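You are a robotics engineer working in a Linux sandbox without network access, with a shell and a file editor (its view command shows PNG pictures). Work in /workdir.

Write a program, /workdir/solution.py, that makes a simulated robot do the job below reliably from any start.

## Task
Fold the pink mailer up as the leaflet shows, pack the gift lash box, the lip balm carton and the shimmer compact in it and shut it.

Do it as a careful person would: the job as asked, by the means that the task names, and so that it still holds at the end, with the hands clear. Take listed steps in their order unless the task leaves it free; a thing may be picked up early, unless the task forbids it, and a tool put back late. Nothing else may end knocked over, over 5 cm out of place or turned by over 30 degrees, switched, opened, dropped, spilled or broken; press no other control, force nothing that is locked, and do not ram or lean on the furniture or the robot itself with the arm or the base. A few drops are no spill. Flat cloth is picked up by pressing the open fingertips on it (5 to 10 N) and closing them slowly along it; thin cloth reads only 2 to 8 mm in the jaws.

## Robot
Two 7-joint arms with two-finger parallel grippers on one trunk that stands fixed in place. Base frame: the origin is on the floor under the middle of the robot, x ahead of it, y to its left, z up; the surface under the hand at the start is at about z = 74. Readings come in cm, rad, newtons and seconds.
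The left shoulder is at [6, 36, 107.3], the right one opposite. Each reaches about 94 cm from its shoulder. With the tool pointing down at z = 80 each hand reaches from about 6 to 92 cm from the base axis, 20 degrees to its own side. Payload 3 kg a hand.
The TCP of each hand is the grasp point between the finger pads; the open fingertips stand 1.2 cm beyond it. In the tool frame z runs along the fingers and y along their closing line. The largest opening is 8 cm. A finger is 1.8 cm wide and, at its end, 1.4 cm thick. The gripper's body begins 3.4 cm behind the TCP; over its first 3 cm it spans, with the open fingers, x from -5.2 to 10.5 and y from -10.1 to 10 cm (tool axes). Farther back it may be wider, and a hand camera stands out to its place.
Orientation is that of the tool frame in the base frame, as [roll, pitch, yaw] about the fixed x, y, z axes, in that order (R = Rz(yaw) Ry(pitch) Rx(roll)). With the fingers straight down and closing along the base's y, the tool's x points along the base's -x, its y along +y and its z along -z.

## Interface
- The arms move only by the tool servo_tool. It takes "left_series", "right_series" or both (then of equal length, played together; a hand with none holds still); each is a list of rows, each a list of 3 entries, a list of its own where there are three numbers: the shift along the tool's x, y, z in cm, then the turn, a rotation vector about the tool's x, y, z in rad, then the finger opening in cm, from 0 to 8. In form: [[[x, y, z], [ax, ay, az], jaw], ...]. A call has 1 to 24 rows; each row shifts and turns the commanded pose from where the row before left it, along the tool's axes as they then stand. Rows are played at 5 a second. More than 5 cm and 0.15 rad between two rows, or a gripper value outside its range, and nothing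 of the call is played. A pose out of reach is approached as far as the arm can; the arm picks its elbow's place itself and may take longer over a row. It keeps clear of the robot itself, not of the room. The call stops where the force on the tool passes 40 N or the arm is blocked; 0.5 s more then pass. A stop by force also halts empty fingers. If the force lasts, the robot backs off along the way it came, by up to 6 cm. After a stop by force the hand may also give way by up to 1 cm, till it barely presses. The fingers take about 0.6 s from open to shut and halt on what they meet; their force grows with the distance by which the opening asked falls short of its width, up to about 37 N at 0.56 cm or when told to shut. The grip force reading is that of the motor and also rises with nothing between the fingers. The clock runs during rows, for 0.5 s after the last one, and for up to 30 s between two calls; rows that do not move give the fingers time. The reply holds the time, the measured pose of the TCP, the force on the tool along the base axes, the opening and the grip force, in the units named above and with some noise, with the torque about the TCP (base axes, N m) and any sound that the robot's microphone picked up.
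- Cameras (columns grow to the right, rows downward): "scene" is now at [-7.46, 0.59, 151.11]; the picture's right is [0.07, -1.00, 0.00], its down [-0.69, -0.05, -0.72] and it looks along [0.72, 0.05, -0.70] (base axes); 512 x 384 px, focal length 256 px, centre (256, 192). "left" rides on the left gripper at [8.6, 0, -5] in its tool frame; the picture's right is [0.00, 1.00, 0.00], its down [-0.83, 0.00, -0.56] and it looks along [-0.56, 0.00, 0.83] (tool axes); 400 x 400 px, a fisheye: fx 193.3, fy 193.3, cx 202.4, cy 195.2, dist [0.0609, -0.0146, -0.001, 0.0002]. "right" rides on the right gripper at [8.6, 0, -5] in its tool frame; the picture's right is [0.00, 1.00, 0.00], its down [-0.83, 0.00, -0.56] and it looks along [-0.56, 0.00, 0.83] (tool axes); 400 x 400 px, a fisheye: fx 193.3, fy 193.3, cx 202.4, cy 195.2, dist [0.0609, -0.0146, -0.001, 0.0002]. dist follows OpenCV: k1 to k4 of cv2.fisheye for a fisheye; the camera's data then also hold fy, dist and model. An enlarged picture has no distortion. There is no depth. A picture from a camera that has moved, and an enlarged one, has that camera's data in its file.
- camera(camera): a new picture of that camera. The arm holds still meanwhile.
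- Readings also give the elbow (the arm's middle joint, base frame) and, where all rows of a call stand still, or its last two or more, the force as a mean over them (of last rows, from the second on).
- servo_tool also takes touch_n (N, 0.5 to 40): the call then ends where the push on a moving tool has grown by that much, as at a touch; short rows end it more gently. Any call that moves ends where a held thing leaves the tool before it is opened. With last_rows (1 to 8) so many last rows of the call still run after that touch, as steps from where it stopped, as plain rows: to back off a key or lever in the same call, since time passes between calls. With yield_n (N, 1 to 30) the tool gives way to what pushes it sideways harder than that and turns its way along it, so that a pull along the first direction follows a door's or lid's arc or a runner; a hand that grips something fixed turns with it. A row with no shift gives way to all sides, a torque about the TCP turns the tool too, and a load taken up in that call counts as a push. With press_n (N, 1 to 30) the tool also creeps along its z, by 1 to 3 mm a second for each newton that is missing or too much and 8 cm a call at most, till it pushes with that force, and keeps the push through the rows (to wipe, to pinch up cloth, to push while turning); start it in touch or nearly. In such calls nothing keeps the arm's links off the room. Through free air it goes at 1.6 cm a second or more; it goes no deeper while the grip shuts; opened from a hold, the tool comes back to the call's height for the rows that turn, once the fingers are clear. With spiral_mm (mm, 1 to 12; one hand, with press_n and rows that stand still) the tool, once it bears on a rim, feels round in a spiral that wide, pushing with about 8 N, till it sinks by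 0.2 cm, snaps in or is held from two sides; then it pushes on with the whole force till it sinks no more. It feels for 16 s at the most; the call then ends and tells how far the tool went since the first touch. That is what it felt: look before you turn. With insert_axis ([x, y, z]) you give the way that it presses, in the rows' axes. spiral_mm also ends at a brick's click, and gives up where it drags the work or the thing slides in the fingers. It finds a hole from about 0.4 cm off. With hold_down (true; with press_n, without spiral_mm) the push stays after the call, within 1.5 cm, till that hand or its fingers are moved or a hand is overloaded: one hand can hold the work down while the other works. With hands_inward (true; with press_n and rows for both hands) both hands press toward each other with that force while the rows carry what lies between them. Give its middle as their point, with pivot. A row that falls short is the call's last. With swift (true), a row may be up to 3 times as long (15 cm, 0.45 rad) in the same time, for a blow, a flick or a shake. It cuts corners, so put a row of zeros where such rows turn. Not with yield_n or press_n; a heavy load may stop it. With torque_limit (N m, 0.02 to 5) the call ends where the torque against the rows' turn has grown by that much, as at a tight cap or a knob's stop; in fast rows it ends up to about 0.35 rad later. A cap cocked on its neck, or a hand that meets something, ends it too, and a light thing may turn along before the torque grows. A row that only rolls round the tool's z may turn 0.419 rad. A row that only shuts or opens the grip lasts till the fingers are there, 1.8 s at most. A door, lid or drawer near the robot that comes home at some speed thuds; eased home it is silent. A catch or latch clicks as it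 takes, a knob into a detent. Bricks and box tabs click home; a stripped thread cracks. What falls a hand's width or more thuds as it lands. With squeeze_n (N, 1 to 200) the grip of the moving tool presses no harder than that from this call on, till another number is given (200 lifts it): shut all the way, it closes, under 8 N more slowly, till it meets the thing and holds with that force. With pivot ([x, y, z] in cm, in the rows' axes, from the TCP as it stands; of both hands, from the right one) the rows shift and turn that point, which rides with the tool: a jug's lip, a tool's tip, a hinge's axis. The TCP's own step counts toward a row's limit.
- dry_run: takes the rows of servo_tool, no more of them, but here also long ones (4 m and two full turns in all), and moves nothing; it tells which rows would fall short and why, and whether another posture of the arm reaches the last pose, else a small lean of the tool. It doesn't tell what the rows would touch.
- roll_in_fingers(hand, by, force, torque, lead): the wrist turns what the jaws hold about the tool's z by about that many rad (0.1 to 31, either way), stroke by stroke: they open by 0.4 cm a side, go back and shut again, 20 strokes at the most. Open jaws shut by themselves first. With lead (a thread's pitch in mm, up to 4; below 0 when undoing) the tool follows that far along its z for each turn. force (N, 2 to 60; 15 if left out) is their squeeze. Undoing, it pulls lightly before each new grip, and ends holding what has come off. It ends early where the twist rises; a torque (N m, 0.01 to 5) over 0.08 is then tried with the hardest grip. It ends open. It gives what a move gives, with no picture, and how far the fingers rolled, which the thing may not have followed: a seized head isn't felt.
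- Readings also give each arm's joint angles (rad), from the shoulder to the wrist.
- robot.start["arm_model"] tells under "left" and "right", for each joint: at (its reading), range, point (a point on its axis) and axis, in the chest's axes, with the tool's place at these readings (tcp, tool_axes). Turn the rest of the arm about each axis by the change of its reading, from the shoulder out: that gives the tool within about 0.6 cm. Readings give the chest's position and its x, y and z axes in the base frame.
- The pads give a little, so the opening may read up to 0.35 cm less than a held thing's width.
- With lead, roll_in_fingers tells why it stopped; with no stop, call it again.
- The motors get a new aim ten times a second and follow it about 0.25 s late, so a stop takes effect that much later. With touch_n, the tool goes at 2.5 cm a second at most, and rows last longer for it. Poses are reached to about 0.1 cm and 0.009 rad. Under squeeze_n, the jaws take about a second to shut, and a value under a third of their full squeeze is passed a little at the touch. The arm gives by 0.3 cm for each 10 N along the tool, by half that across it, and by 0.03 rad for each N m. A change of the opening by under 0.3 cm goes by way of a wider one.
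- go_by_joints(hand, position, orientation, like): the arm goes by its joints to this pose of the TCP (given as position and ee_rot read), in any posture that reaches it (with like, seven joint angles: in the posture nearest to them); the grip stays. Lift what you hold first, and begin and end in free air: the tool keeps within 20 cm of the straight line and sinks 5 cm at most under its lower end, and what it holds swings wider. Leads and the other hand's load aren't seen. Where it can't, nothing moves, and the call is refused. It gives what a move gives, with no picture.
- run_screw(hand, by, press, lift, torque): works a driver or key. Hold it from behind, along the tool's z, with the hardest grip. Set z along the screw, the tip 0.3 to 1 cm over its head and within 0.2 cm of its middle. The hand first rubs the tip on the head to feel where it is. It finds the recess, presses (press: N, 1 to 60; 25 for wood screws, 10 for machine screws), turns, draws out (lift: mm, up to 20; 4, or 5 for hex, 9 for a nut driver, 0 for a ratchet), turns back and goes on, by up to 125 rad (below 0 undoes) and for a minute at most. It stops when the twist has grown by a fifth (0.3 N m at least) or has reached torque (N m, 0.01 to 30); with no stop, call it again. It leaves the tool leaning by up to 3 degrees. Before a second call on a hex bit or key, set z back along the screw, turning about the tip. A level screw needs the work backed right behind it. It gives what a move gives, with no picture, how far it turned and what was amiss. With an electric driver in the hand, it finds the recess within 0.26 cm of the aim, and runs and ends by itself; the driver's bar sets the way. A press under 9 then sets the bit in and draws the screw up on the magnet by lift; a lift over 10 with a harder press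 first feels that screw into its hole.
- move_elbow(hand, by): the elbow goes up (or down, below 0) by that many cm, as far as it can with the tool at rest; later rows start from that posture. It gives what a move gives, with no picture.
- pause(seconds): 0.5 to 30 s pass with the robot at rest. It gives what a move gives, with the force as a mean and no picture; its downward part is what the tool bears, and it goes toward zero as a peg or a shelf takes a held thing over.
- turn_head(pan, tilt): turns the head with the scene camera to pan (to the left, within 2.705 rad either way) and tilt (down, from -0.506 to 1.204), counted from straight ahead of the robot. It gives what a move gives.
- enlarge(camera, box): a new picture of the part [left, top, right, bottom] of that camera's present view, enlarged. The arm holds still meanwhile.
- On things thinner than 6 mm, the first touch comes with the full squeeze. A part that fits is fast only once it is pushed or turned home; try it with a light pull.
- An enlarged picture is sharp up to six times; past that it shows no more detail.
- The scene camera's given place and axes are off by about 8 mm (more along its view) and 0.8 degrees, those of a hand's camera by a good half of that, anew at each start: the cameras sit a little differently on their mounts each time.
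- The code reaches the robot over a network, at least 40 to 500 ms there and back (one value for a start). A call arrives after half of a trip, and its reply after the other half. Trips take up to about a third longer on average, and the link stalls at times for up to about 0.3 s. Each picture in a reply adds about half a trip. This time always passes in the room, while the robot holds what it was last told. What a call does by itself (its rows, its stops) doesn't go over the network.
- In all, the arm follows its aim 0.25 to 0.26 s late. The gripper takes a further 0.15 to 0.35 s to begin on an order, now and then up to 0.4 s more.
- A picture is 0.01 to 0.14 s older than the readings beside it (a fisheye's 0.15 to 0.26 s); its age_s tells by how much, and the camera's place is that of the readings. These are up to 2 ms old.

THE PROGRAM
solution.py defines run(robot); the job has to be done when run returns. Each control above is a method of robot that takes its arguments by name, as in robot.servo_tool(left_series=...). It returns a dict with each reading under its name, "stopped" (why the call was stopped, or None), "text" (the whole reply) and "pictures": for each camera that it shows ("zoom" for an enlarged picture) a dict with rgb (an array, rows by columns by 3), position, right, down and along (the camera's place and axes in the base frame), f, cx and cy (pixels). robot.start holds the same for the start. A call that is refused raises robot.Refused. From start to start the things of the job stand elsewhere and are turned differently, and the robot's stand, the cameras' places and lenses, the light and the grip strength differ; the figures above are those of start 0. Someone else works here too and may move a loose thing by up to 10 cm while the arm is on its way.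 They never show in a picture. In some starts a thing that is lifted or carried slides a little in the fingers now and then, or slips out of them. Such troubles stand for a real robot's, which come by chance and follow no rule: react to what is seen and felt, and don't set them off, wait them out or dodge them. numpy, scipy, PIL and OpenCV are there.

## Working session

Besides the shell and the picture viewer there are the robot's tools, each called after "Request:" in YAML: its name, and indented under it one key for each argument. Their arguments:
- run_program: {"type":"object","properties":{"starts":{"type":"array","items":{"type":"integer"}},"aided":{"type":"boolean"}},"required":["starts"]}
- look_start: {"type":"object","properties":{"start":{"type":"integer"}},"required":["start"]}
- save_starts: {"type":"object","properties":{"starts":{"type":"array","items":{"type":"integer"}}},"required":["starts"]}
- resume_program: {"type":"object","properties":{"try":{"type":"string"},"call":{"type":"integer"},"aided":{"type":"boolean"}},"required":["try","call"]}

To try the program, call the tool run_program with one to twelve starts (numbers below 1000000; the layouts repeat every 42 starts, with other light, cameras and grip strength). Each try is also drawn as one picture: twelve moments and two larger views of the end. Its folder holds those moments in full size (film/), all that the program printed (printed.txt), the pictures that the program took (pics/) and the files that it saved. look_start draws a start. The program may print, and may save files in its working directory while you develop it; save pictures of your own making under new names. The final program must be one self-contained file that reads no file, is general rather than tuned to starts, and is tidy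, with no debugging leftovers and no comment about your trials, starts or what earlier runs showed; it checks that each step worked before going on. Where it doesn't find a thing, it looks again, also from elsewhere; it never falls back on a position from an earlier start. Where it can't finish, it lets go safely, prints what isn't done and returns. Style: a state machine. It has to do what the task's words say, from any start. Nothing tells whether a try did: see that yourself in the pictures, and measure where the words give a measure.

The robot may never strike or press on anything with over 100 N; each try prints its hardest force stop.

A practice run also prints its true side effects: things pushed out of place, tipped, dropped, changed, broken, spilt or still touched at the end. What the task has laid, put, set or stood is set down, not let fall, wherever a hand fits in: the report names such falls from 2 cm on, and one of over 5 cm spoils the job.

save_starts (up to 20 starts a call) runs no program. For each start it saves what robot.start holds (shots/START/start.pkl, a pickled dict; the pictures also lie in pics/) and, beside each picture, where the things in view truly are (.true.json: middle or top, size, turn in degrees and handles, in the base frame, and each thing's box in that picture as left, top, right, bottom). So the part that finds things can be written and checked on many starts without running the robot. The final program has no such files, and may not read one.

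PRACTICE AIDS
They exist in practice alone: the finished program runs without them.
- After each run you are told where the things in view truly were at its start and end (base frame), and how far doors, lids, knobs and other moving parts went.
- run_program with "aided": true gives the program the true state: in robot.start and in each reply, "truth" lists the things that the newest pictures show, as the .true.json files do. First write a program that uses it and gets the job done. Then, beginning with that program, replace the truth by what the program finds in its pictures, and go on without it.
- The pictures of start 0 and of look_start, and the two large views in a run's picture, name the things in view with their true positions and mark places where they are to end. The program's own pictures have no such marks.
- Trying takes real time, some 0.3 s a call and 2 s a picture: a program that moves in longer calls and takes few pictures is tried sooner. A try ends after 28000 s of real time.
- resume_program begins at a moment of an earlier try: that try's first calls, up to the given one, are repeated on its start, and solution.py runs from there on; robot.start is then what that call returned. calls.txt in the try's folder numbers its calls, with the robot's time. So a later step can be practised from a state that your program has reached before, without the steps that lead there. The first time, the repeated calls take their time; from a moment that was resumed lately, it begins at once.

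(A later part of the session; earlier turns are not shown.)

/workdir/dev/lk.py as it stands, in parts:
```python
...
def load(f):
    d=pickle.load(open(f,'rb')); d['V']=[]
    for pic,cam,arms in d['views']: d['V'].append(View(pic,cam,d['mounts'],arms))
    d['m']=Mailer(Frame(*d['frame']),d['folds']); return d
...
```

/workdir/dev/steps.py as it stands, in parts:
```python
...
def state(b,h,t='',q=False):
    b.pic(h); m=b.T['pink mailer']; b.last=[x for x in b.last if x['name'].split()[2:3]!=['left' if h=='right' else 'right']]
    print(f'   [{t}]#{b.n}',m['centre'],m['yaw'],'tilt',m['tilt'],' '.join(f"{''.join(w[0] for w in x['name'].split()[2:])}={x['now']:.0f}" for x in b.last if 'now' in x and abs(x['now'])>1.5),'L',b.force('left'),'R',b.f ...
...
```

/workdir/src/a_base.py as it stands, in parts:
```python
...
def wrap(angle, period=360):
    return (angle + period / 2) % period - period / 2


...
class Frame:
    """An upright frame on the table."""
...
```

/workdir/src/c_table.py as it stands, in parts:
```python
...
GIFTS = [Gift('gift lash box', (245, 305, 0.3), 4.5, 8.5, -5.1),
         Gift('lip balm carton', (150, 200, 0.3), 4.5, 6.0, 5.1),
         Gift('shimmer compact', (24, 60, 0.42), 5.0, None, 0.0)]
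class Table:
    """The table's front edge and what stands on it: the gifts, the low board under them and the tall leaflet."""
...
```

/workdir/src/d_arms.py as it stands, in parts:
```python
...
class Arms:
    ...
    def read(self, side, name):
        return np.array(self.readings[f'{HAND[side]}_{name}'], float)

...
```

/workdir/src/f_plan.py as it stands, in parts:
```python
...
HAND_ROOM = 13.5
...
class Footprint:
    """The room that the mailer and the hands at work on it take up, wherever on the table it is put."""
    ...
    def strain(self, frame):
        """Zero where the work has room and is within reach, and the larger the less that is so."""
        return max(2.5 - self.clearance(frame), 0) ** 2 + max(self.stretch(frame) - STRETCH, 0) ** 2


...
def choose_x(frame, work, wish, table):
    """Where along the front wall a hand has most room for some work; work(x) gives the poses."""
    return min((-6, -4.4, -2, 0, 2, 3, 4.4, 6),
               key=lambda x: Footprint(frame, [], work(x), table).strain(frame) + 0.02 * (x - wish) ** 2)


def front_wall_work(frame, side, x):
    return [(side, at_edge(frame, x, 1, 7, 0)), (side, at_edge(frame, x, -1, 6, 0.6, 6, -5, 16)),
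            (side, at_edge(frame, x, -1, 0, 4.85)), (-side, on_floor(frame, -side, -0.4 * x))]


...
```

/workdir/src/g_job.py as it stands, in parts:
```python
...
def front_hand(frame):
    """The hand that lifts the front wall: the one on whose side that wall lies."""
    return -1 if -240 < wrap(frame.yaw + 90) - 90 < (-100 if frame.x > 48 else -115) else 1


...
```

Request:
run_program:
  starts: [5,29,25,12,16,3]
  aided: true

```text
start 5: the program ran to its end; ended at 112 s after 59 calls; force stops 1, the hardest at 40 N; side effects: none; picture: runs/058_start5/film.png
truly, at the start (base frame, cm): pink mailer middle [44.5, 10.3, 74.1], turned -59.0 degrees; gift lash box middle [41.0, -32.3, 75.4], turned 173.0 degrees; pink mailer inside top [44.8, 10.5, 74.3], turned -59.0 degrees; lip balm carton middle [49.7, -33.3, 75.4], turned 173.0 degrees; shimmer compact middle [58.5, -34.4, 75.4], turned 83.0 degrees; gift board middle [49.7, -33.3, 74.3], turned 83.0 degrees; pink mailer front wall middle [36.3, 5.4, 74.1], turned to 0.0 degrees (shut 90.0, open 0.0); pink mailer right front ear middle [43.0, -5.6, 74.1], turned to -0.0 degrees (shut 90.0, open 0.0); pink mailer right outer wall middle [51.4, -1.3, 74.1], turned to 0.0 degrees (shut 90.0, open 0.0); pink mailer right wall top middle [53.2, -4.3, 74.1], turned to 0.0 degrees (shut 90.0, open 0.0); pink mailer back wall middle [52.7, 15.2, 74.1], turned to -0.0 degrees (shut 90.0, open 0.0); pink mailer left front ear middle [29.8, 16.5, 74.1], turned to -0.0 degrees (shut 90.0, open 0.0); pink mailer right inner wall middle [55.0, -7.2, 74.1], turned to 0.0 degrees (shut 90.0, open 0.0); pink mailer right back ear middle [59.2, 4.1, 74.1], turned to 0.0 degrees (shut 90.0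, open 0.0); pink mailer left outer wall middle [37.5, 21.9, 74.1], turned to 0.0 degrees (shut 90.0, open 0.0); pink mailer left wall top middle [35.7, 24.9, 74.1], turned to 0.0 degrees (shut 90.0, open 0.0)
truly, at the end (base frame, cm): pink mailer middle [44.5, 10.3, 74.1], turned -59.0 degrees; gift lash box middle [41.0, -32.3, 75.4], turned 173.0 degrees; pink mailer inside top [44.8, 10.5, 74.3], turned -59.0 degrees; lip balm carton middle [49.7, -33.3, 75.4], turned 173.0 degrees; shimmer compact middle [58.5, -34.4, 75.4], turned 83.0 degrees; pink mailer right front ear middle [44.1, -4.9, 76.6], turned to -0.0 degrees (shut 90.0, open 0.0); pink mailer left inner wall middle [33.9, 27.8, 74.2], turned to -0.0 degrees (shut 90.0, open 0.0); pink mailer left back ear middle [45.9, 26.2, 74.2], turned to 0.0 degrees (shut 90.0, open 0.0); pink mailer left wall top middle [35.7, 24.9, 74.2], turned to -0.0 degrees (shut 90.0, open 0.0); pink mailer left outer wall middle [37.5, 21.9, 74.2], turned to 0.0 degrees (shut 90.0, open 0.0); pink mailer left lid wing middle [54.8, 30.1, 74.2], turned to 0.0 degrees (shut 90.0, open 0.0); pink mailer right inner wall middle [55.0, -7.1, 74.2], turned to -0.0 degrees (shut 90.0, open 0.0); pink mailer right wall top middle [53.2, -4.2, 74.2], turned to -0.0 degrees (shut 90.0, open 0.0); pink mailer right outer wall middle [51.4, -1.2, 74.2], turned to 0.0 degrees (shut 90.0, open 0.0); pink mailer left front ear middle [30.8, 17.1, 76.6], turned to 0.0 degrees (shut 90.0, open 0.0); pink mailer front wall middle [37.4, 6.1, 76.7], turned to 53.5 degrees (shut 90.0, open 0.0)
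truly, parts that move: pink mailer front wall turns from 90 (shut) to 0 (open) degrees: 0 at the start, 0 to 98.9 on the way, 53.5 at the end; pink mailer right front ear turns from 90 (shut) to 0 (open) degrees: -0 at the start, -0 to -0 on the way, -0 at the end; pink mailer right outer wall turns from 90 (shut) to 0 (open) degrees: 0 at the start, 0 to 0 on the way, 0 at the end; pink mailer right wall top turns from 90 (shut) to 0 (open) degrees: 0 at the start, 0 to 0 on the way, -0 at the end; pink mailer back wall turns from 90 (shut) to 0 (open) degrees: -0 at the start, -0 to -0 on the way, -0 at the end; pink mailer left front ear turns from 90 (shut) to 0 (open) degrees: -0 at the start, -0 to -0 on the way, 0 at the end; pink mailer right inner wall turns from 90 (shut) to 0 (open) degrees: 0 at the start, 0 to 0 on the way, -0 at the end; pink mailer right back ear turns from 90 (shut) to 0 (open) degrees: 0 at the start, 0 to 0 on the way, 0 at the end

start 29: the program ran to its end; ended at 99 s after 56 calls; force stops 0; side effects: none; picture: runs/058_start29/film.png
truly, at the start (base frame, cm): pink mailer middle [43.3, 26.2, 74.1], turned -84.0 degrees; gift lash box middle [36.5, -24.2, 75.4], turned 165.0 degrees; pink mailer inside top [43.7, 26.3, 74.3], turned -84.0 degrees; lip balm carton middle [45.0, -26.4, 75.4], turned 165.0 degrees; shimmer compact middle [53.5, -28.7, 75.4], turned 75.0 degrees; pink mailer right back ear middle [54.1, 14.5, 74.1], turned to 0.0 degrees (shut 90.0, open 0.0); pink mailer right outer wall middle [44.8, 12.8, 74.1], turned to 0.0 degrees (shut 90.0, open 0.0); pink mailer right wall top middle [45.2, 9.3, 74.1], turned to 0.0 degrees (shut 90.0, open 0.0); pink mailer back wall middle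 [52.9, 27.3, 74.1], turned to -0.0 degrees (shut 90.0, open 0.0); pink mailer right inner wall middle [45.6, 5.9, 74.1], turned to 0.0 degrees (shut 90.0, open 0.0); pink mailer right lid wing middle [63.6, 16.9, 74.1], turned to 0.0 degrees (shut 90.0, open 0.0); pink mailer right front ear middle [35.4, 12.4, 74.1], turned to -0.0 degrees (shut 90.0, open 0.0); pink mailer lid middle [62.2, 28.3, 74.1], turned to 0.0 degrees (shut 90.0, open 0.0); pink mailer front wall middle [33.9, 25.2, 74.1], turned to 0.0 degrees (shut 90.0, open 0.0); pink mailer left back ear middle [51.3, 40.0, 74.1], turned to 0.0 degrees (shut 90.0, open 0.0); gift board middle [45.0, -26.4, 74.3], turned 75.0 degrees
truly, at the end (base frame, cm): pink mailer middle [43.2, 26.2, 74.1], turned -84.0 degrees; gift lash box middle [36.5, -24.2, 75.4], turned 165.0 degrees; pink mailer inside top [43.6, 26.3, 74.3], turned -84.0 degrees; lip balm carton middle [45.0, -26.4, 75.4], turned 165.0 degrees; shimmer compact middle [53.5, -28.7, 75.4], turned 75.0 degrees; pink mailer left inner wall middle [41.0, 46.5, 74.2], turned to -0.0 degrees (shut 90.0, open 0.0); pink mailer right front ear middle [36.5, 12.6, 76.6], turned to 0.0 degrees (shut 90.0, open 0.0); pink mailer right inner wall middle [45.4, 5.9, 74.2], turned to -0.0 degrees (shut 90.0, open 0.0); pink mailer left wall top middle [41.4, 43.1, 74.2], turned to -0.0 degrees (shut 90.0, open 0.0); pink mailer right wall top middle [45.1, 9.4, 74.2], turned to -0.0 degrees (shut 90.0, open 0.0); pink mailer left front ear middle [33.7, 38.1, 76.6], turned to 0.0 degrees (shut 90.0, open 0.0); pink mailer left outer wall middle [41.8, 39.7, 74.2], turned to 0.0 degrees (shut 90.0, open 0.0); pink mailer right outer wall middle [44.7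, 12.8, 74.2], turned to 0.0 degrees (shut 90.0, open 0.0); pink mailer left back ear middle [51.2, 40.0, 74.2], turned to 0.0 degrees (shut 90.0, open 0.0); pink mailer right back ear middle [54.0, 14.5, 74.2], turned to 0.0 degrees (shut 90.0, open 0.0); pink mailer front wall middle [35.0, 25.3, 76.7], turned to 53.4 degrees (shut 90.0, open 0.0)
truly, parts that move: pink mailer right back ear turns from 90 (shut) to 0 (open) degrees: 0 at the start, 0 to 0 on the way, 0 at the end; pink mailer right outer wall turns from 90 (shut) to 0 (open) degrees: 0 at the start, 0 to 0 on the way, 0 at the end; pink mailer right wall top turns from 90 (shut) to 0 (open) degrees: 0 at the start, 0 to 0 on the way, -0 at the end; pink mailer back wall turns from 90 (shut) to 0 (open) degrees: -0 at the start, -0 to -0 on the way, 0 at the end; pink mailer right inner wall turns from 90 (shut) to 0 (open) degrees: 0 at the start, 0 to 0 on the way, -0 at the end; pink mailer right lid wing turns from 90 (shut) to 0 (open) degrees: 0 at the start, 0 to 0 on the way, 0 at the end; pink mailer right front ear turns from 90 (shut) to 0 (open) degrees: -0 at the start, -0 to -0 on the way, 0 at the end; pink mailer lid turns from 90 (shut) to 0 (open) degrees: 0 at the start, 0 to 0 on the way, -0 at the end

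start 25: the program ran to its end; ended at 183 s after 106 calls; force stops 0; side effects: none; picture: runs/058_start25/film.png
truly, at the start (base frame, cm): pink mailer middle [62.5, 16.3, 74.1], turned 17.0 degrees; gift lash box middle [65.0, -9.6, 75.4], turned 43.0 degrees; pink mailer inside top [62.4, 16.7, 74.3], turned 17.0 degrees; lip balm carton middle [58.6, -15.7, 75.4], turned 43.0 degrees; shimmer compact middle [52.2, -21.7, 75.4], turned -47.0 degrees; pink mailer back wall middle [59.7, 25.5, 74.1], turned to -0.0 degrees (shut 90.0, open 0.0); pink mailer right back ear middle [72.1, 29.1, 74.1], turned to 0.0 degrees (shut 90.0, open 0.0); pink mailer left back ear middle [47.5, 21.6, 74.1], turned to 0.0 degrees (shut 90.0, open 0.0); pink mailer right outer wall middle [75.4, 20.3, 74.1], turned to 0.0 degrees (shut 90.0, open 0.0); pink mailer lid middle [57.0, 34.4, 74.1], turned to 0.0 degrees (shut 90.0, open 0.0); pink mailer front wall middle [65.3, 7.2, 74.1], turned to 0.0 degrees (shut 90.0, open 0.0); pink mailer left outer wall middle [49.6, 12.4, 74.1], turned to 0.0 degrees (shut 90.0, open 0.0); gift board middle [58.6, -15.7, 74.3], turned -47.0 degrees; pink mailer right wall top middle [78.8, 21.3, 74.1], turned to 0.0 degrees (shut 90.0, open 0.0); pink mailer right lid wing middle [68.0, 38.0, 74.1], turned to 0.0 degrees (shut 90.0, open 0.0); pink mailer left wall top middle [46.3, 11.3, 74.1], turned to 0.0 degrees (shut 90.0, open 0.0)
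truly, at the end (base frame, cm): pink mailer middle [62.3, 16.1, 74.1], turned 17.0 degrees; gift lash box middle [65.0, -9.6, 75.4], turned 43.0 degrees; pink mailer inside top [62.2, 16.5, 74.3], turned 17.0 degrees; lip balm carton middle [58.6, -15.7, 75.4], turned 43.0 degrees; shimmer compact middle [52.2, -21.7, 75.4], turned -47.0 degrees; pink mailer tuck flap middle [54.2, 42.9, 74.2], turned to 0.0 degrees (shut 90.0, open 0.0); pink mailer lid middle [56.9, 34.3, 74.2], turned to 0.0 degrees (shut 90.0, open 0.0); gift board middle [58.6, -15.7, 74.3], turned -47.0 degrees; pink mailer right lid wing middle [67.9, 37.7, 74.2], turned to 0.0 degrees (shut 90.0, open 0.0); pink mailer left front ear middle [52.8, 3.4, 74.2], turned to -0.0 degrees (shut 90.0, open 0.0); pink mailer left lid wing middle [45.8, 31.0, 74.2], turned to 0.0 degrees (shut 90.0, open 0.0); pink mailer back wall middle [59.6, 25.3, 74.1], turned to 0.0 degrees (shut 90.0, open 0.0); pink mailer front wall middle [65.1, 7.0, 74.2], turned to 1.1 degrees (shut 90.0, open 0.0); pink mailer right back ear middle [71.9, 28.9, 74.2], turned to 0.0 degrees (shut 90.0, open 0.0); pink mailer left back ear middle [47.3, 21.4, 74.2], turned to 0.0 degrees (shut 90.0, open 0.0); pink mailer left outer wall middle [49.4, 12.2, 74.2], turned to 0.1 degrees (shut 90.0, open 0.0)
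truly, parts that move: pink mailer back wall turns from 90 (shut) to 0 (open) degrees: -0 at the start, -0 to -0 on the way, 0 at the end; pink mailer right back ear turns from 90 (shut) to 0 (open) degrees: 0 at the start, 0 to 0 on the way, 0 at the end; pink mailer left back ear turns from 90 (shut) to 0 (open) degrees: 0 at the start, 0 to 0 on the way, 0 at the end; pink mailer right outer wall turns from 90 (shut) to 0 (open) degrees: 0 at the start, 0 to 0 on the way, 0 at the end; pink mailer lid turns from 90 (shut) to 0 (open) degrees: 0 at the start, 0 to 0 on the way, 0 at the end; pink mailer front wall turns from 90 (shut) to 0 (open) degrees: 0 at the start, 0 to 4.3 on the way, 1.1 at the end; pink mailer left outer wall turns from 90 (shut) to 0 (open) degrees: 0 at the start, 0 to 0.1 on the way, 0.1 at the end; pink mailer right wall top turns from 90 (shut) to 0 (open) degrees: 0 at the start, 0 to 0 on the way, -0 at the end

start 12: the program ran to its end; ended at 99 s after 58 calls; force stops 0; side effects: none; picture: runs/058_start12/film.png
truly, at the start (base frame, cm): pink mailer middle [53.1, 27.4, 74.1], turned -149.0 degrees; gift lash box middle [60.8, -14.3, 75.4], turned 43.0 degrees; pink mailer inside top [53.3, 27.1, 74.3], turned -149.0 degrees; lip balm carton middle [54.3, -20.2, 75.4], turned 43.0 degrees; shimmer compact middle [47.9, -26.2, 75.4], turned -47.0 degrees; gift board middle [54.3, -20.2, 74.3], turned -47.0 degrees; pink mailer left outer wall middle [64.6, 34.4, 74.1], turned to 0.0 degrees (shut 90.0, open 0.0); pink mailer left back ear middle [69.0, 26.1, 74.1], turned to 0.0 degrees (shut 90.0, open 0.0); pink mailer left wall top middle [67.6, 36.2, 74.1], turned to 0.0 degrees (shut 90.0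, open 0.0); pink mailer back wall middle [58.0, 19.3, 74.1], turned to -0.0 degrees (shut 90.0, open 0.0); pink mailer left inner wall middle [70.5, 38.0, 74.1], turned to 0.0 degrees (shut 90.0, open 0.0); pink mailer left front ear middle [59.2, 42.2, 74.1], turned to -0.0 degrees (shut 90.0, open 0.0); pink mailer front wall middle [48.1, 35.6, 74.1], turned to 0.0 degrees (shut 90.0, open 0.0); pink mailer left lid wing middle [72.9, 17.1, 74.1], turned to 0.0 degrees (shut 90.0, open 0.0); pink mailer lid middle [62.9, 11.2, 74.1], turned to 0.0 degrees (shut 90.0, open 0.0); pink mailer right outer wall middle [41.5, 20.4, 74.1], turned to 0.0 degrees (shut 90.0, open 0.0)
truly, at the end (base frame, cm): pink mailer middle [52.9, 27.4, 74.1], turned -149.0 degrees; gift lash box middle [60.8, -14.3, 75.4], turned 43.0 degrees; pink mailer inside top [53.1, 27.1, 74.3], turned -149.0 degrees; lip balm carton middle [54.3, -20.2, 75.4], turned 43.0 degrees; shimmer compact middle [47.9, -26.2, 75.4], turned -47.0 degrees; pink mailer right lid wing middle [52.8, 5.1, 74.2], turned to 0.0 degrees (shut 90.0, open 0.0); pink mailer right back ear middle [46.7, 12.7, 74.2], turned to 0.0 degrees (shut 90.0, open 0.0); pink mailer left front ear middle [59.7, 41.1, 76.6], turned to -0.0 degrees (shut 90.0, open 0.0); pink mailer front wall middle [48.6, 34.5, 76.7], turned to 53.8 degrees (shut 90.0, open 0.0); pink mailer lid middle [62.7, 11.2, 74.1], turned to -0.0 degrees (shut 90.0, open 0.0); pink mailer right wall top middle [38.3, 18.6, 74.2], turned to -0.0 degrees (shut 90.0, open 0.0); pink mailer right outer wall middle [41.3, 20.4, 74.2], turned to 0.0 degrees (shut 90.0, open 0.0); pink mailer right inner wall middle [35.4, 16.9, 74.2], turned to -0.0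 degrees (shut 90.0, open 0.0); pink mailer tuck flap middle [67.3, 3.4, 74.1], turned to 0.0 degrees (shut 90.0, open 0.0); pink mailer back wall middle [57.8, 19.2, 74.1], turned to 0.0 degrees (shut 90.0, open 0.0); gift board middle [54.3, -20.2, 74.3], turned -47.0 degrees
truly, parts that move: pink mailer left outer wall turns from 90 (shut) to 0 (open) degrees: 0 at the start, 0 to 0 on the way, 0 at the end; pink mailer left back ear turns from 90 (shut) to 0 (open) degrees: 0 at the start, 0 to 0 on the way, 0 at the end; pink mailer left wall top turns from 90 (shut) to 0 (open) degrees: 0 at the start, 0 to 0 on the way, 0 at the end; pink mailer back wall turns from 90 (shut) to 0 (open) degrees: -0 at the start, -0 to -0 on the way, 0 at the end; pink mailer left inner wall turns from 90 (shut) to 0 (open) degrees: 0 at the start, 0 to 0 on the way, 0 at the end; pink mailer left front ear turns from 90 (shut) to 0 (open) degrees: -0 at the start, -0 to -0 on the way, -0 at the end; pink mailer front wall turns from 90 (shut) to 0 (open) degrees: 0 at the start, 0 to 99.3 on the way, 53.8 at the end; pink mailer left lid wing turns from 90 (shut) to 0 (open) degrees: 0 at the start, 0 to 0 on the way, 0 at the end

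start 16: the program ran to its end; ended at 95 s after 54 calls; force stops 0; side effects: none; picture: runs/058_start16/film.png
truly, at the start (base frame, cm): pink mailer middle [40.1, 17.3, 74.1], turned -67.0 degrees; gift lash box middle [50.5, -17.9, 75.4], turned 64.0 degrees; pink mailer inside top [40.4, 17.4, 74.3], turned -67.0 degrees; lip balm carton middle [46.7, -25.8, 75.4], turned 64.0 degrees; shimmer compact middle [42.9, -33.8, 75.4], turned -26.0 degrees; pink mailer right back ear middle [53.7, 9.1, 74.1], turned to 0.0 degrees (shut 90.0, open 0.0); pink mailer right lid wing middle [62.1, 14.0, 74.1], turned to 0.0 degrees (shut 90.0, open 0.0); pink mailer back wall middle [48.9, 21.0, 74.1], turned to -0.0 degrees (shut 90.0, open 0.0); pink mailer right outer wall middle [45.3, 4.8, 74.1], turned to 0.0 degrees (shut 90.0, open 0.0); pink mailer right wall top middle [46.6, 1.6, 74.1], turned to 0.0 degrees (shut 90.0, open 0.0); pink mailer lid middle [57.5, 24.6, 74.1], turned to 0.0 degrees (shut 90.0, open 0.0); pink mailer right inner wall middle [47.9, -1.5, 74.1], turned to 0.0 degrees (shut 90.0, open 0.0); gift board middle [46.7, -25.8, 74.3], turned -26.0 degrees; pink mailer tuck flap middle [65.9, 28.1, 74.1], turned to -0.0 degrees (shut 90.0, open 0.0); pink mailer right front ear middle [36.3, 1.8, 74.1], turned to -0.0 degrees (shut 90.0, open 0.0); pink mailer front wall middle [31.3, 13.6, 74.1], turned to 0.0 degrees (shut 90.0, open 0.0)
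truly, at the end (base frame, cm): pink mailer middle [40.0, 17.3, 74.2], turned -67.0 degrees; gift lash box middle [50.5, -17.9, 75.4], turned 64.0 degrees; pink mailer inside top [40.3, 17.4, 74.3], turned -67.0 degrees; lip balm carton middle [46.7, -25.8, 75.4], turned 64.0 degrees; shimmer compact middle [42.9, -33.8, 75.4], turned -26.0 degrees; pink mailer right front ear middle [37.4, 2.2, 76.6], turned to -0.0 degrees (shut 90.0, open 0.0); pink mailer left inner wall middle [32.0, 36.1, 74.2], turned to -0.0 degrees (shut 90.0, open 0.0); pink mailer left wall top middle [33.4, 32.9, 74.2], turned to -0.0 degrees (shut 90.0, open 0.0); pink mailer left outer wall middle [34.7, 29.7, 74.2], turned to 0.0 degrees (shut 90.0, open 0.0); pink mailer left back ear middle [43.7, 32.8, 74.2], turned to 0.0 degrees (shut 90.0, open 0.0); pink mailer right inner wall middle [47.9, -1.6, 74.2], turned to -0.0 degrees (shut 90.0, open 0.0); pink mailer right wall top middle [46.6, 1.6, 74.2], turned to -0.0 degrees (shut 90.0, open 0.0); pink mailer left front ear middle [27.4, 25.9, 76.6], turned to 0.0 degrees (shut 90.0, open 0.0); pink mailer right outer wall middle [45.2, 4.8, 74.2], turned to 0.0 degrees (shut 90.0, open 0.0); pink mailer left lid wing middle [53.1, 35.3, 74.2], turned to 0.0 degrees (shut 90.0, open 0.0); pink mailer front wall middle [32.3, 14.0, 76.6], turned to 52.7 degrees (shut 90.0, open 0.0)
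truly, parts that move: pink mailer right back ear turns from 90 (shut) to 0 (open) degrees: 0 at the start, 0 to 0 on the way, 0 at the end; pink mailer right lid wing turns from 90 (shut) to 0 (open) degrees: 0 at the start, 0 to 0 on the way, 0 at the end; pink mailer back wall turns from 90 (shut) to 0 (open) degrees: -0 at the start, -0 to -0 on the way, -0 at the end; pink mailer right outer wall turns from 90 (shut) to 0 (open) degrees: 0 at the start, 0 to 0 on the way, 0 at the end; pink mailer right wall top turns from 90 (shut) to 0 (open) degrees: 0 at the start, 0 to 0 on the way, -0 at the end; pink mailer lid turns from 90 (shut) to 0 (open) degrees: 0 at the start, 0 to 0 on the way, -0 at the end; pink mailer right inner wall turns from 90 (shut) to 0 (open) degrees: 0 at the start, 0 to 0 on the way, -0 at the end; pink mailer tuck flap turns from 90 (shut) to 0 (open) degrees: -0 at the start, -0 to -0 on the way, -0 at the end

start 3: the program ran to its end; ended at 93 s after 51 calls; force stops 0; side effects: none; picture: runs/058_start3/film.png
truly, at the start (base frame, cm): pink mailer middle [53.2, 16.0, 74.1], turned -73.0 degrees; gift lash box middle [63.6, -16.9, 75.4], turned 71.0 degrees; pink mailer inside top [53.5, 16.1, 74.3], turned -73.0 degrees; lip balm carton middle [60.6, -25.2, 75.4], turned 71.0 degrees; shimmer compact middle [57.7, -33.5, 75.4], turned -19.0 degrees; pink mailer back wall middle [62.3, 18.8, 74.1], turned to -0.0 degrees (shut 90.0, open 0.0); pink mailer left back ear middle [58.4, 31.0, 74.1], turned to 0.0 degrees (shut 90.0, open 0.0); pink mailer lid middle [71.3, 21.5, 74.1], turned to 0.0 degrees (shut 90.0, open 0.0); pink mailer left outer wall middle [49.2, 28.9, 74.1], turned to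 0.0 degrees (shut 90.0, open 0.0); gift board middle [60.6, -25.2, 74.3], turned -19.0 degrees; pink mailer left lid wing middle [68.0, 32.6, 74.1], turned to 0.0 degrees (shut 90.0, open 0.0); pink mailer right back ear middle [65.9, 6.4, 74.1], turned to 0.0 degrees (shut 90.0, open 0.0); pink mailer left wall top middle [48.2, 32.2, 74.1], turned to 0.0 degrees (shut 90.0, open 0.0); pink mailer right outer wall middle [57.1, 3.1, 74.1], turned to 0.0 degrees (shut 90.0, open 0.0); pink mailer right lid wing middle [74.8, 10.5, 74.1], turned to 0.0 degrees (shut 90.0, open 0.0); pink mailer front wall middle [44.0, 13.2, 74.1], turned to 0.0 degrees (shut 90.0, open 0.0)
truly, at the end (base frame, cm): pink mailer middle [52.9, 16.0, 74.1], turned -73.0 degrees; gift lash box middle [63.6, -16.9, 75.4], turned 71.0 degrees; pink mailer inside top [53.3, 16.1, 74.3], turned -73.0 degrees; lip balm carton middle [60.6, -25.2, 75.4], turned 71.0 degrees; shimmer compact middle [57.7, -33.5, 75.4], turned -19.0 degrees; pink mailer right front ear middle [48.9, 1.3, 76.6], turned to -0.0 degrees (shut 90.0, open 0.0); pink mailer left inner wall middle [47.0, 35.5, 74.2], turned to -0.0 degrees (shut 90.0, open 0.0); pink mailer left wall top middle [48.0, 32.2, 74.2], turned to -0.0 degrees (shut 90.0, open 0.0); pink mailer right inner wall middle [58.9, -3.5, 74.2], turned to -0.0 degrees (shut 90.0, open 0.0); pink mailer left outer wall middle [49.0, 28.9, 74.2], turned to 0.0 degrees (shut 90.0, open 0.0); pink mailer right wall top middle [57.9, -0.2, 74.2], turned to -0.0 degrees (shut 90.0, open 0.0); pink mailer left back ear middle [58.2, 31.1, 74.2], turned to 0.0 degrees (shut 90.0, open 0.0); pink mailer left front ear middle [41.3, 25.9, 76.6], turned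 to 0.0 degrees (shut 90.0, open 0.0); pink mailer right outer wall middle [56.9, 3.1, 74.2], turned to 0.0 degrees (shut 90.0, open 0.0); gift board middle [60.6, -25.2, 74.3], turned -19.0 degrees; pink mailer front wall middle [45.1, 13.6, 76.7], turned to 53.8 degrees (shut 90.0, open 0.0)
truly, parts that move: pink mailer back wall turns from 90 (shut) to 0 (open) degrees: -0 at the start, -0 to -0 on the way, 0 at the end; pink mailer left back ear turns from 90 (shut) to 0 (open) degrees: 0 at the start, 0 to 0 on the way, 0 at the end; pink mailer lid turns from 90 (shut) to 0 (open) degrees: 0 at the start, 0 to 0 on the way, -0 at the end; pink mailer left outer wall turns from 90 (shut) to 0 (open) degrees: 0 at the start, 0 to 0 on the way, 0 at the end; pink mailer left lid wing turns from 90 (shut) to 0 (open) degrees: 0 at the start, 0 to 0 on the way, 0 at the end; pink mailer right back ear turns from 90 (shut) to 0 (open) degrees: 0 at the start, 0 to 0 on the way, 0 at the end; pink mailer left wall top turns from 90 (shut) to 0 (open) degrees: 0 at the start, 0 to 0 on the way, -0 at the end; pink mailer right outer wall turns from 90 (shut) to 0 (open) degrees: 0 at the start, 0 to 0 on the way, 0 at the end
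```

```bash
cd /workdir
for s in 5 25; do echo "--- $s"; grep -v '^ *$' runs/058_start$s/printed.txt | awk '/== fold_front/{p=1} /== fold_back/{p=0} p' | grep -E "bear|lift_front|STOP|Could" | cut -c1-110; done; for s in 29 12 16 3; do echo "--- $s"; grep -E "bear|lift_front" runs/058_start$s/printed.txt | cut -c1-110 | head -n -3 | grep -v -E ":13(0[0-9]|1[0-1]) r e.*F\[.0\. .0"; done
```

```text
--- 5
. #28 bear:753 l e[ 0.19 -0.02  0.75] 0d F[ 0. -1. 19.] w7.98/0
. #29 bear:753 l e[0.32 0.05 0.91] 1d F[-0. -1. 24.] w7.97/0
. #30 bear:753 l e[0.41 0.14 0.85] 1d F[ 3. -1. 25.] w7.97/0
. #31 bear:753 l e[0.41 0.22 0.76] 1d F[ 2.  2. 22.] w7.97/0
. #32 lift_front:1302 r e[ 0.06 -0.04 -0.06] 0d F[0. 0. 0.] w2.00/0
. #33 lift_front:1303 r e[ 0.09 -0.13 -0.02] 0d F[ 0. -0.  0.] w2.00/0
. #34 lift_front:1305 r e[ 0.07 -0.08 -0.07] 0d F[0. 0. 0.] w2.00/0
. #35 lift_front:1307 r e[-0.29 -0.29 -0.06] 1d F[-8. -6.  4.] w2.01/1
. #36 lift_front:1314 r e[-0.18 -0.32 -0.1 ] 1d F[-6. -7.  1.] w1.97/0
. #38 lift_front:1322 r e[-0.17 -0.24 -0.03] 0d F[-5. -5.  1.] w1.99/0
. #39 lift_front:1329 r e[-0.11 -0.12 -0.11] 0d F[-3. -1.  0.] w2.00/0
. #41 lift_front:1331 r e[ 0.03 -0.17 -0.05] 0d F[-0. -0. -0.] w1.99/0
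. #42 lift_front:1332 r e[-0.01 -0.07 -0.02] 0d F[0. 0. 0.] w1.99/0
  #44 STOP stopped in row 2 (left hand): the force on the tool passed its limit at 40 N (the readings are from
Could not fold up the front wall: stopped in row 2 (left hand): the force on the tool passed its limit at 40 N
--- 25
. #29 bear:753 l e[ 0.21 -0.07  0.93] 0d F[-3. -4. 23.] w7.98/0
. #30 bear:753 l e[0.26 0.03 0.83] 0d F[ 1. -0. 20.] w7.98/0
. #31 bear:753 l e[0.23 0.13 0.99] 0d F[-2.  1. 25.] w7.98/0
. #32 bear:753 l e[0.22 0.22 0.9 ] 0d F[-1.  1. 25.] w7.98/0
. #33 bear:753 l e[0.18 0.3  0.81] 0d F[-0.  3. 20.] w7.98/0
. #34 bear:753 l e[0.19 0.3  0.93] 1d F[-1.  4. 22.] w7.98/0
. #35 lift_front:1302 r e[-0.04  0.07  0.01] 0d F[-0.  0.  1.] w1.99/0
. #36 lift_front:1303 r e[-0.01 -0.01  0.  ] 0d F[ 1. -0. -1.] w1.99/0
. #37 lift_front:1305 r e[ 0.02 -0.03 -0.08] 0d F[-0. -1.  0.] w1.99/0
. #38 lift_front:1307 r e[ 0.05 -0.25 -0.03] 0d F[ 0. -4. -0.] w1.97/0
. #39 lift_front:1307 r e[ 0.1  -0.44 -0.02] 0d F[ 2. -8. -0.] w1.98/0
. #40 lift_front:1314 r e[ 0.08 -0.22 -0.07] 0d F[ 2. -4. -2.] w1.98/1
. #42 lift_front:1322 r e[-0.1  -0.08  0.04] 0d F[-1.  0.  0.] w1.97/0
. #43 lift_front:1329 r e[-0.07 -0.11 -0.13] 0d F[-0. -0.  0.] w1.97/0
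. #45 lift_front:1331 r e[-0.04 -0.08 -0.09] 0d F[ 1. -1.  0.] w1.97/0
. #46 lift_front:1332 r e[-0.05 -0.1  -0.14] 0d F[-0. -1. -0.] w1.97/0
Could not fold up the front wall: the front wall did not come up.
. #79 bear:753 l e[ 0.21 -0.01  0.84] 0d F[-1. -1. 20.] w7.98/0
. #80 bear:753 l e[0.25 0.11 0.99] 0d F[-1.  1. 22.] w7.98/0
. #81 bear:753 l e[0.25 0.19 1.01] 0d F[-2.  0. 22.] w7.98/0
. #82 bear:753 l e[0.28 0.29 1.05] 0d F[ 2.  3. 24.] w8.02/0
. #83 bear:753 l e[0.2  0.31 1.02] 1d F[-0.  3. 23.] w8.02/0
. #84 lift_front:1302 r e[-0.04  0.18  0.25] 0d F[-0.  0.  0.] w2.00/0
. #85 lift_front:1303 r e[-0.06  0.14  0.27] 0d F[ 1. -0. -1.] w2.00/0
. #86 lift_front:1305 r e[-0.07  0.13  0.31] 0d F[-0. -0. -0.] w2.00/0
. #87 lift_front:1307 r e[-0.01 -0.24  0.23] 1d F[ 2. -7.  0.] w2.03/0
. #88 lift_front:1307 r e[ 0.02 -0.33  0.22] 1d F[ 1. -8. -0.] w2.00/0
. #89 lift_front:1314 r e[ 0.05 -0.04  0.17] 0d F[ 1. -4.  0.] w2.02/0
. #91 lift_front:1322 r e[-0.16  0.18  0.13] 0d F[ 1. -0. -1.] w2.02/0
. #92 lift_front:1329 r e[-0.21  0.18  0.14] 0d F[0. 0. 0.] w2.02/0
. #94 lift_front:1331 r e[-0.05  0.1   0.28] 0d F[-1.  0. -0.] w2.02/0
. #95 lift_front:1332 r e[-0.05  0.06  0.3 ] 0d F[-0. -1. -1.] w2.02/0
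--- 29
. #31 bear:753 l e[ 0.08 -0.06  0.65] 0d F[-3. -3. 23.] w8.02/0
. #32 bear:753 l e[0.13 0.01 0.54] 0d F[ 0. -3. 19.] w8.02/0
. #33 bear:753 l e[0.29 0.09 0.74] 0d F[ 1. -0. 24.] w8.02/0
. #34 bear:753 l e[0.37 0.11 0.69] 1d F[ 3. -0. 20.] w8.02/0
. #35 bear:753 l e[0.43 0.12 0.83] 1d F[ 4. -1. 26.] w8.02/0
. #37 lift_front:1303 r e[-0.15 -0.07 -0.08] 0d F[ 0.  1. -0.] w2.03/0
. #39 lift_front:1307 r e[-0.38 -0.03 -0.05] 0d F[-5.  0. -0.] w1.99/0
. #40 lift_front:1307 r e[-0.56 -0.07 -0.12] 0d F[-7. -2.  1.] w2.04/0
. #41 lift_front:1314 r e[-0.55 -0.02 -0.15] 1d F[-8. -3.  2.] w1.97/0
. #43 lift_front:1322 r e[-0.36  0.04 -0.04] 1d F[-6. -3.  2.] w1.95/0
--- 12
. #32 bear:753 r e[0.26 0.19 0.93] 0d F[ 2.  4. 13.] w7.98/0
. #33 bear:753 r e[0.26 0.15 1.26] 0d F[ 0. -0. 20.] w7.97/0
. #34 bear:753 r e[0.35 0.1  1.41] 0d F[-0. -3. 22.] w7.97/0
. #35 bear:753 r e[0.42 0.07 1.43] 0d F[ 2. -2. 22.] w7.97/0
. #36 bear:753 r e[0.43 0.03 1.48] 0d F[ 2. -2. 24.] w7.97/0
. #37 bear:753 r e[ 0.44 -0.01  1.45] 0d F[ 1. -5. 24.] w7.97/0
. #38 bear:753 r e[0.47 0.02 1.4 ] 0d F[ 2. -2. 22.] w7.97/0
. #39 bear:753 r e[ 0.5  -0.03  1.45] 0d F[ 2. -4. 23.] w7.98/0
. #40 lift_front:1302 l e[-0.03 -0.13  0.05] 1d F[ 1. -0.  0.] w2.05/0
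. #41 lift_front:1303 l e[-0.07 -0.07  0.03] 1d F[-1.  0. -0.] w2.05/0
. #42 lift_front:1305 l e[-0.1  -0.04  0.05] 1d F[-0.  0.  0.] w2.05/0
. #43 lift_front:1307 l e[-0.29  0.17 -0.  ] 1d F[-3.  7.  3.] w2.04/0
. #44 lift_front:1314 l e[-0.32  0.13 -0.07] 0d F[-6.  5.  1.] w2.01/0
. #46 lift_front:1322 l e[-0.15  0.15  0.07] 0d F[-4.  3.  1.] w2.00/0
--- 16
. #29 bear:753 l e[ 0.14 -0.05  0.62] 0d F[-1. -0. 22.] w8.00/0
. #30 bear:753 l e[ 0.3  -0.01  0.69] 0d F[ 3. -1. 24.] w8.00/0
. #31 bear:753 l e[0.3  0.05 0.64] 1d F[ 1.  2. 21.] w8.00/0
. #32 bear:753 l e[0.4  0.02 0.73] 1d F[ 5. -2. 23.] w8.00/0
. #33 bear:753 l e[0.39 0.12 0.74] 1d F[ 4.  1. 24.] w8.00/0
. #37 lift_front:1307 r e[-0.33 -0.16 -0.06] 0d F[-4. -1.  0.] w2.05/0
. #38 lift_front:1307 r e[-0.52 -0.25 -0.06] 0d F[-10.  -2.   2.] w2.00/0
. #39 lift_front:1314 r e[-0.45 -0.3  -0.1 ] 1d F[-5. -3. -1.] w2.04/0
. #41 lift_front:1322 r e[-0.24 -0.18  0.01] 0d F[-6. -2.  1.] w2.02/0
--- 3
. #28 bear:753 l e[ 0.29 -0.    0.92] 0d F[ 0. -1. 21.] w7.98/0
. #29 bear:753 l e[0.41 0.04 0.99] 0d F[ 0.  0. 25.] w7.98/0
. #30 bear:753 l e[0.49 0.08 0.91] 0d F[ 5. -0. 21.] w7.98/0
. #31 bear:753 l e[0.51 0.12 1.  ] 0d F[ 4. -0. 24.] w7.98/0
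. #34 lift_front:1305 r e[-0.    0.02 -0.04] 0d F[ 1. -1.  1.] w2.03/0
. #35 lift_front:1307 r e[-0.4  -0.14 -0.1 ] 1d F[-9. -3.  3.] w2.03/0
. #36 lift_front:1314 r e[-0.41 -0.16 -0.12] 0d F[-7. -3.  3.] w1.97/0
. #38 lift_front:1322 r e[-0.27 -0.1  -0.03] 0d F[-5. -4.  3.] w1.97/0
```

```bash
cd /workdir; cat > /tmp/t.py <<'EOF'
exec(open('dev/lk.py').read())
for r in sorted(glob.glob('runs/05[5678]_*')):
    fs=sorted(glob.glob(r+'/state*.pkl'),key=lambda f:int(re.search(r'state(\d+)',f)[1]))
    if not fs: continue
    s=pickle.load(open(fs[0],'rb')); t=Table.__new__(Table); t.edge,t.low,t.tall=s['edge'],s['low'],s['tall']; t.gifts={GIFTS[i]:Frame(*f) for i,f in s['gifts'].items()}
    frame=Frame(*s['frame']); side=front_hand(frame); wish=4.4*side if abs(wrap(frame.yaw+90))<55 else 0
    print(r[5:],side,choose_x(frame,lambda x:front_wall_work(frame,side,x),wish,t),[round(float(Footprint(frame,[],front_wall_work(frame,side,x),t).strain(frame)),1) for x in (-6,-4.4,0,4.4,6)])
EOF
python3 /tmp/t.py
```

```text
055_start1 1 4.4 [0.0, 0.0, 0.0, 0.0, 0.0]
055_start12 -1 0 [0.0, 0.0, 0.0, 3.5, 6.2]
055_start16 1 4.4 [0.0, 0.0, 0.0, 0.0, 0.0]
055_start7 -1 -4.4 [0.0, 0.0, 0.0, 0.0, 0.0]
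056_start0 1 -6 [10.8, 18.7, 53.2, 107.8, 133.1]
056_start10 1 4.4 [0.0, 0.0, 0.0, 0.0, 0.0]
056_start11 1 4.4 [0.6, 0.0, 0.0, 0.0, 0.0]
056_start13 1 0 [6.5, 5.2, 0.1, 0.8, 0.1]
056_start17 1 4.4 [0.0, 0.0, 0.0, 0.0, 0.0]
056_start22 1 4.4 [0.0, 0.0, 0.0, 0.0, 0.0]
056_start4 1 0 [0.0, 0.0, 0.0, 0.0, 0.4]
056_start9 1 0 [0.0, 0.0, 0.0, 0.0, 0.0]
057_start0 1 -6 [10.8, 18.8, 53.3, 108.1, 133.4]
057_start13 1 0 [6.5, 5.2, 0.2, 0.8, 0.1]
057_start22 1 4.4 [0.0, 0.0, 0.0, 0.0, 0.0]
057_start23 1 0 [0.0, 0.0, 0.0, 10.5, 7.6]
057_start25 1 2 [4.3, 4.3, 1.3, 9.2, 20.6]
057_start26 1 0 [0.0, 0.0, 0.0, 0.0, 0.0]
057_start29 1 4.4 [0.0, 0.0, 0.0, 0.0, 0.0]
057_start5 1 4.4 [0.0, 0.0, 0.0, 0.0, 0.0]
058_start12 -1 0 [0.0, 0.0, 0.0, 3.6, 6.3]
058_start16 1 4.4 [0.0, 0.0, 0.0, 0.0, 0.0]
058_start25 1 2 [4.3, 4.3, 1.3, 9.3, 20.8]
058_start29 1 4.4 [0.0, 0.0, 0.0, 0.0, 0.0]
058_start3 1 4.4 [0.0, 0.0, 0.0, 0.0, 0.0]
058_start5 1 4.4 [0.0, 0.0, 0.0, 0.0, 0.0]
```

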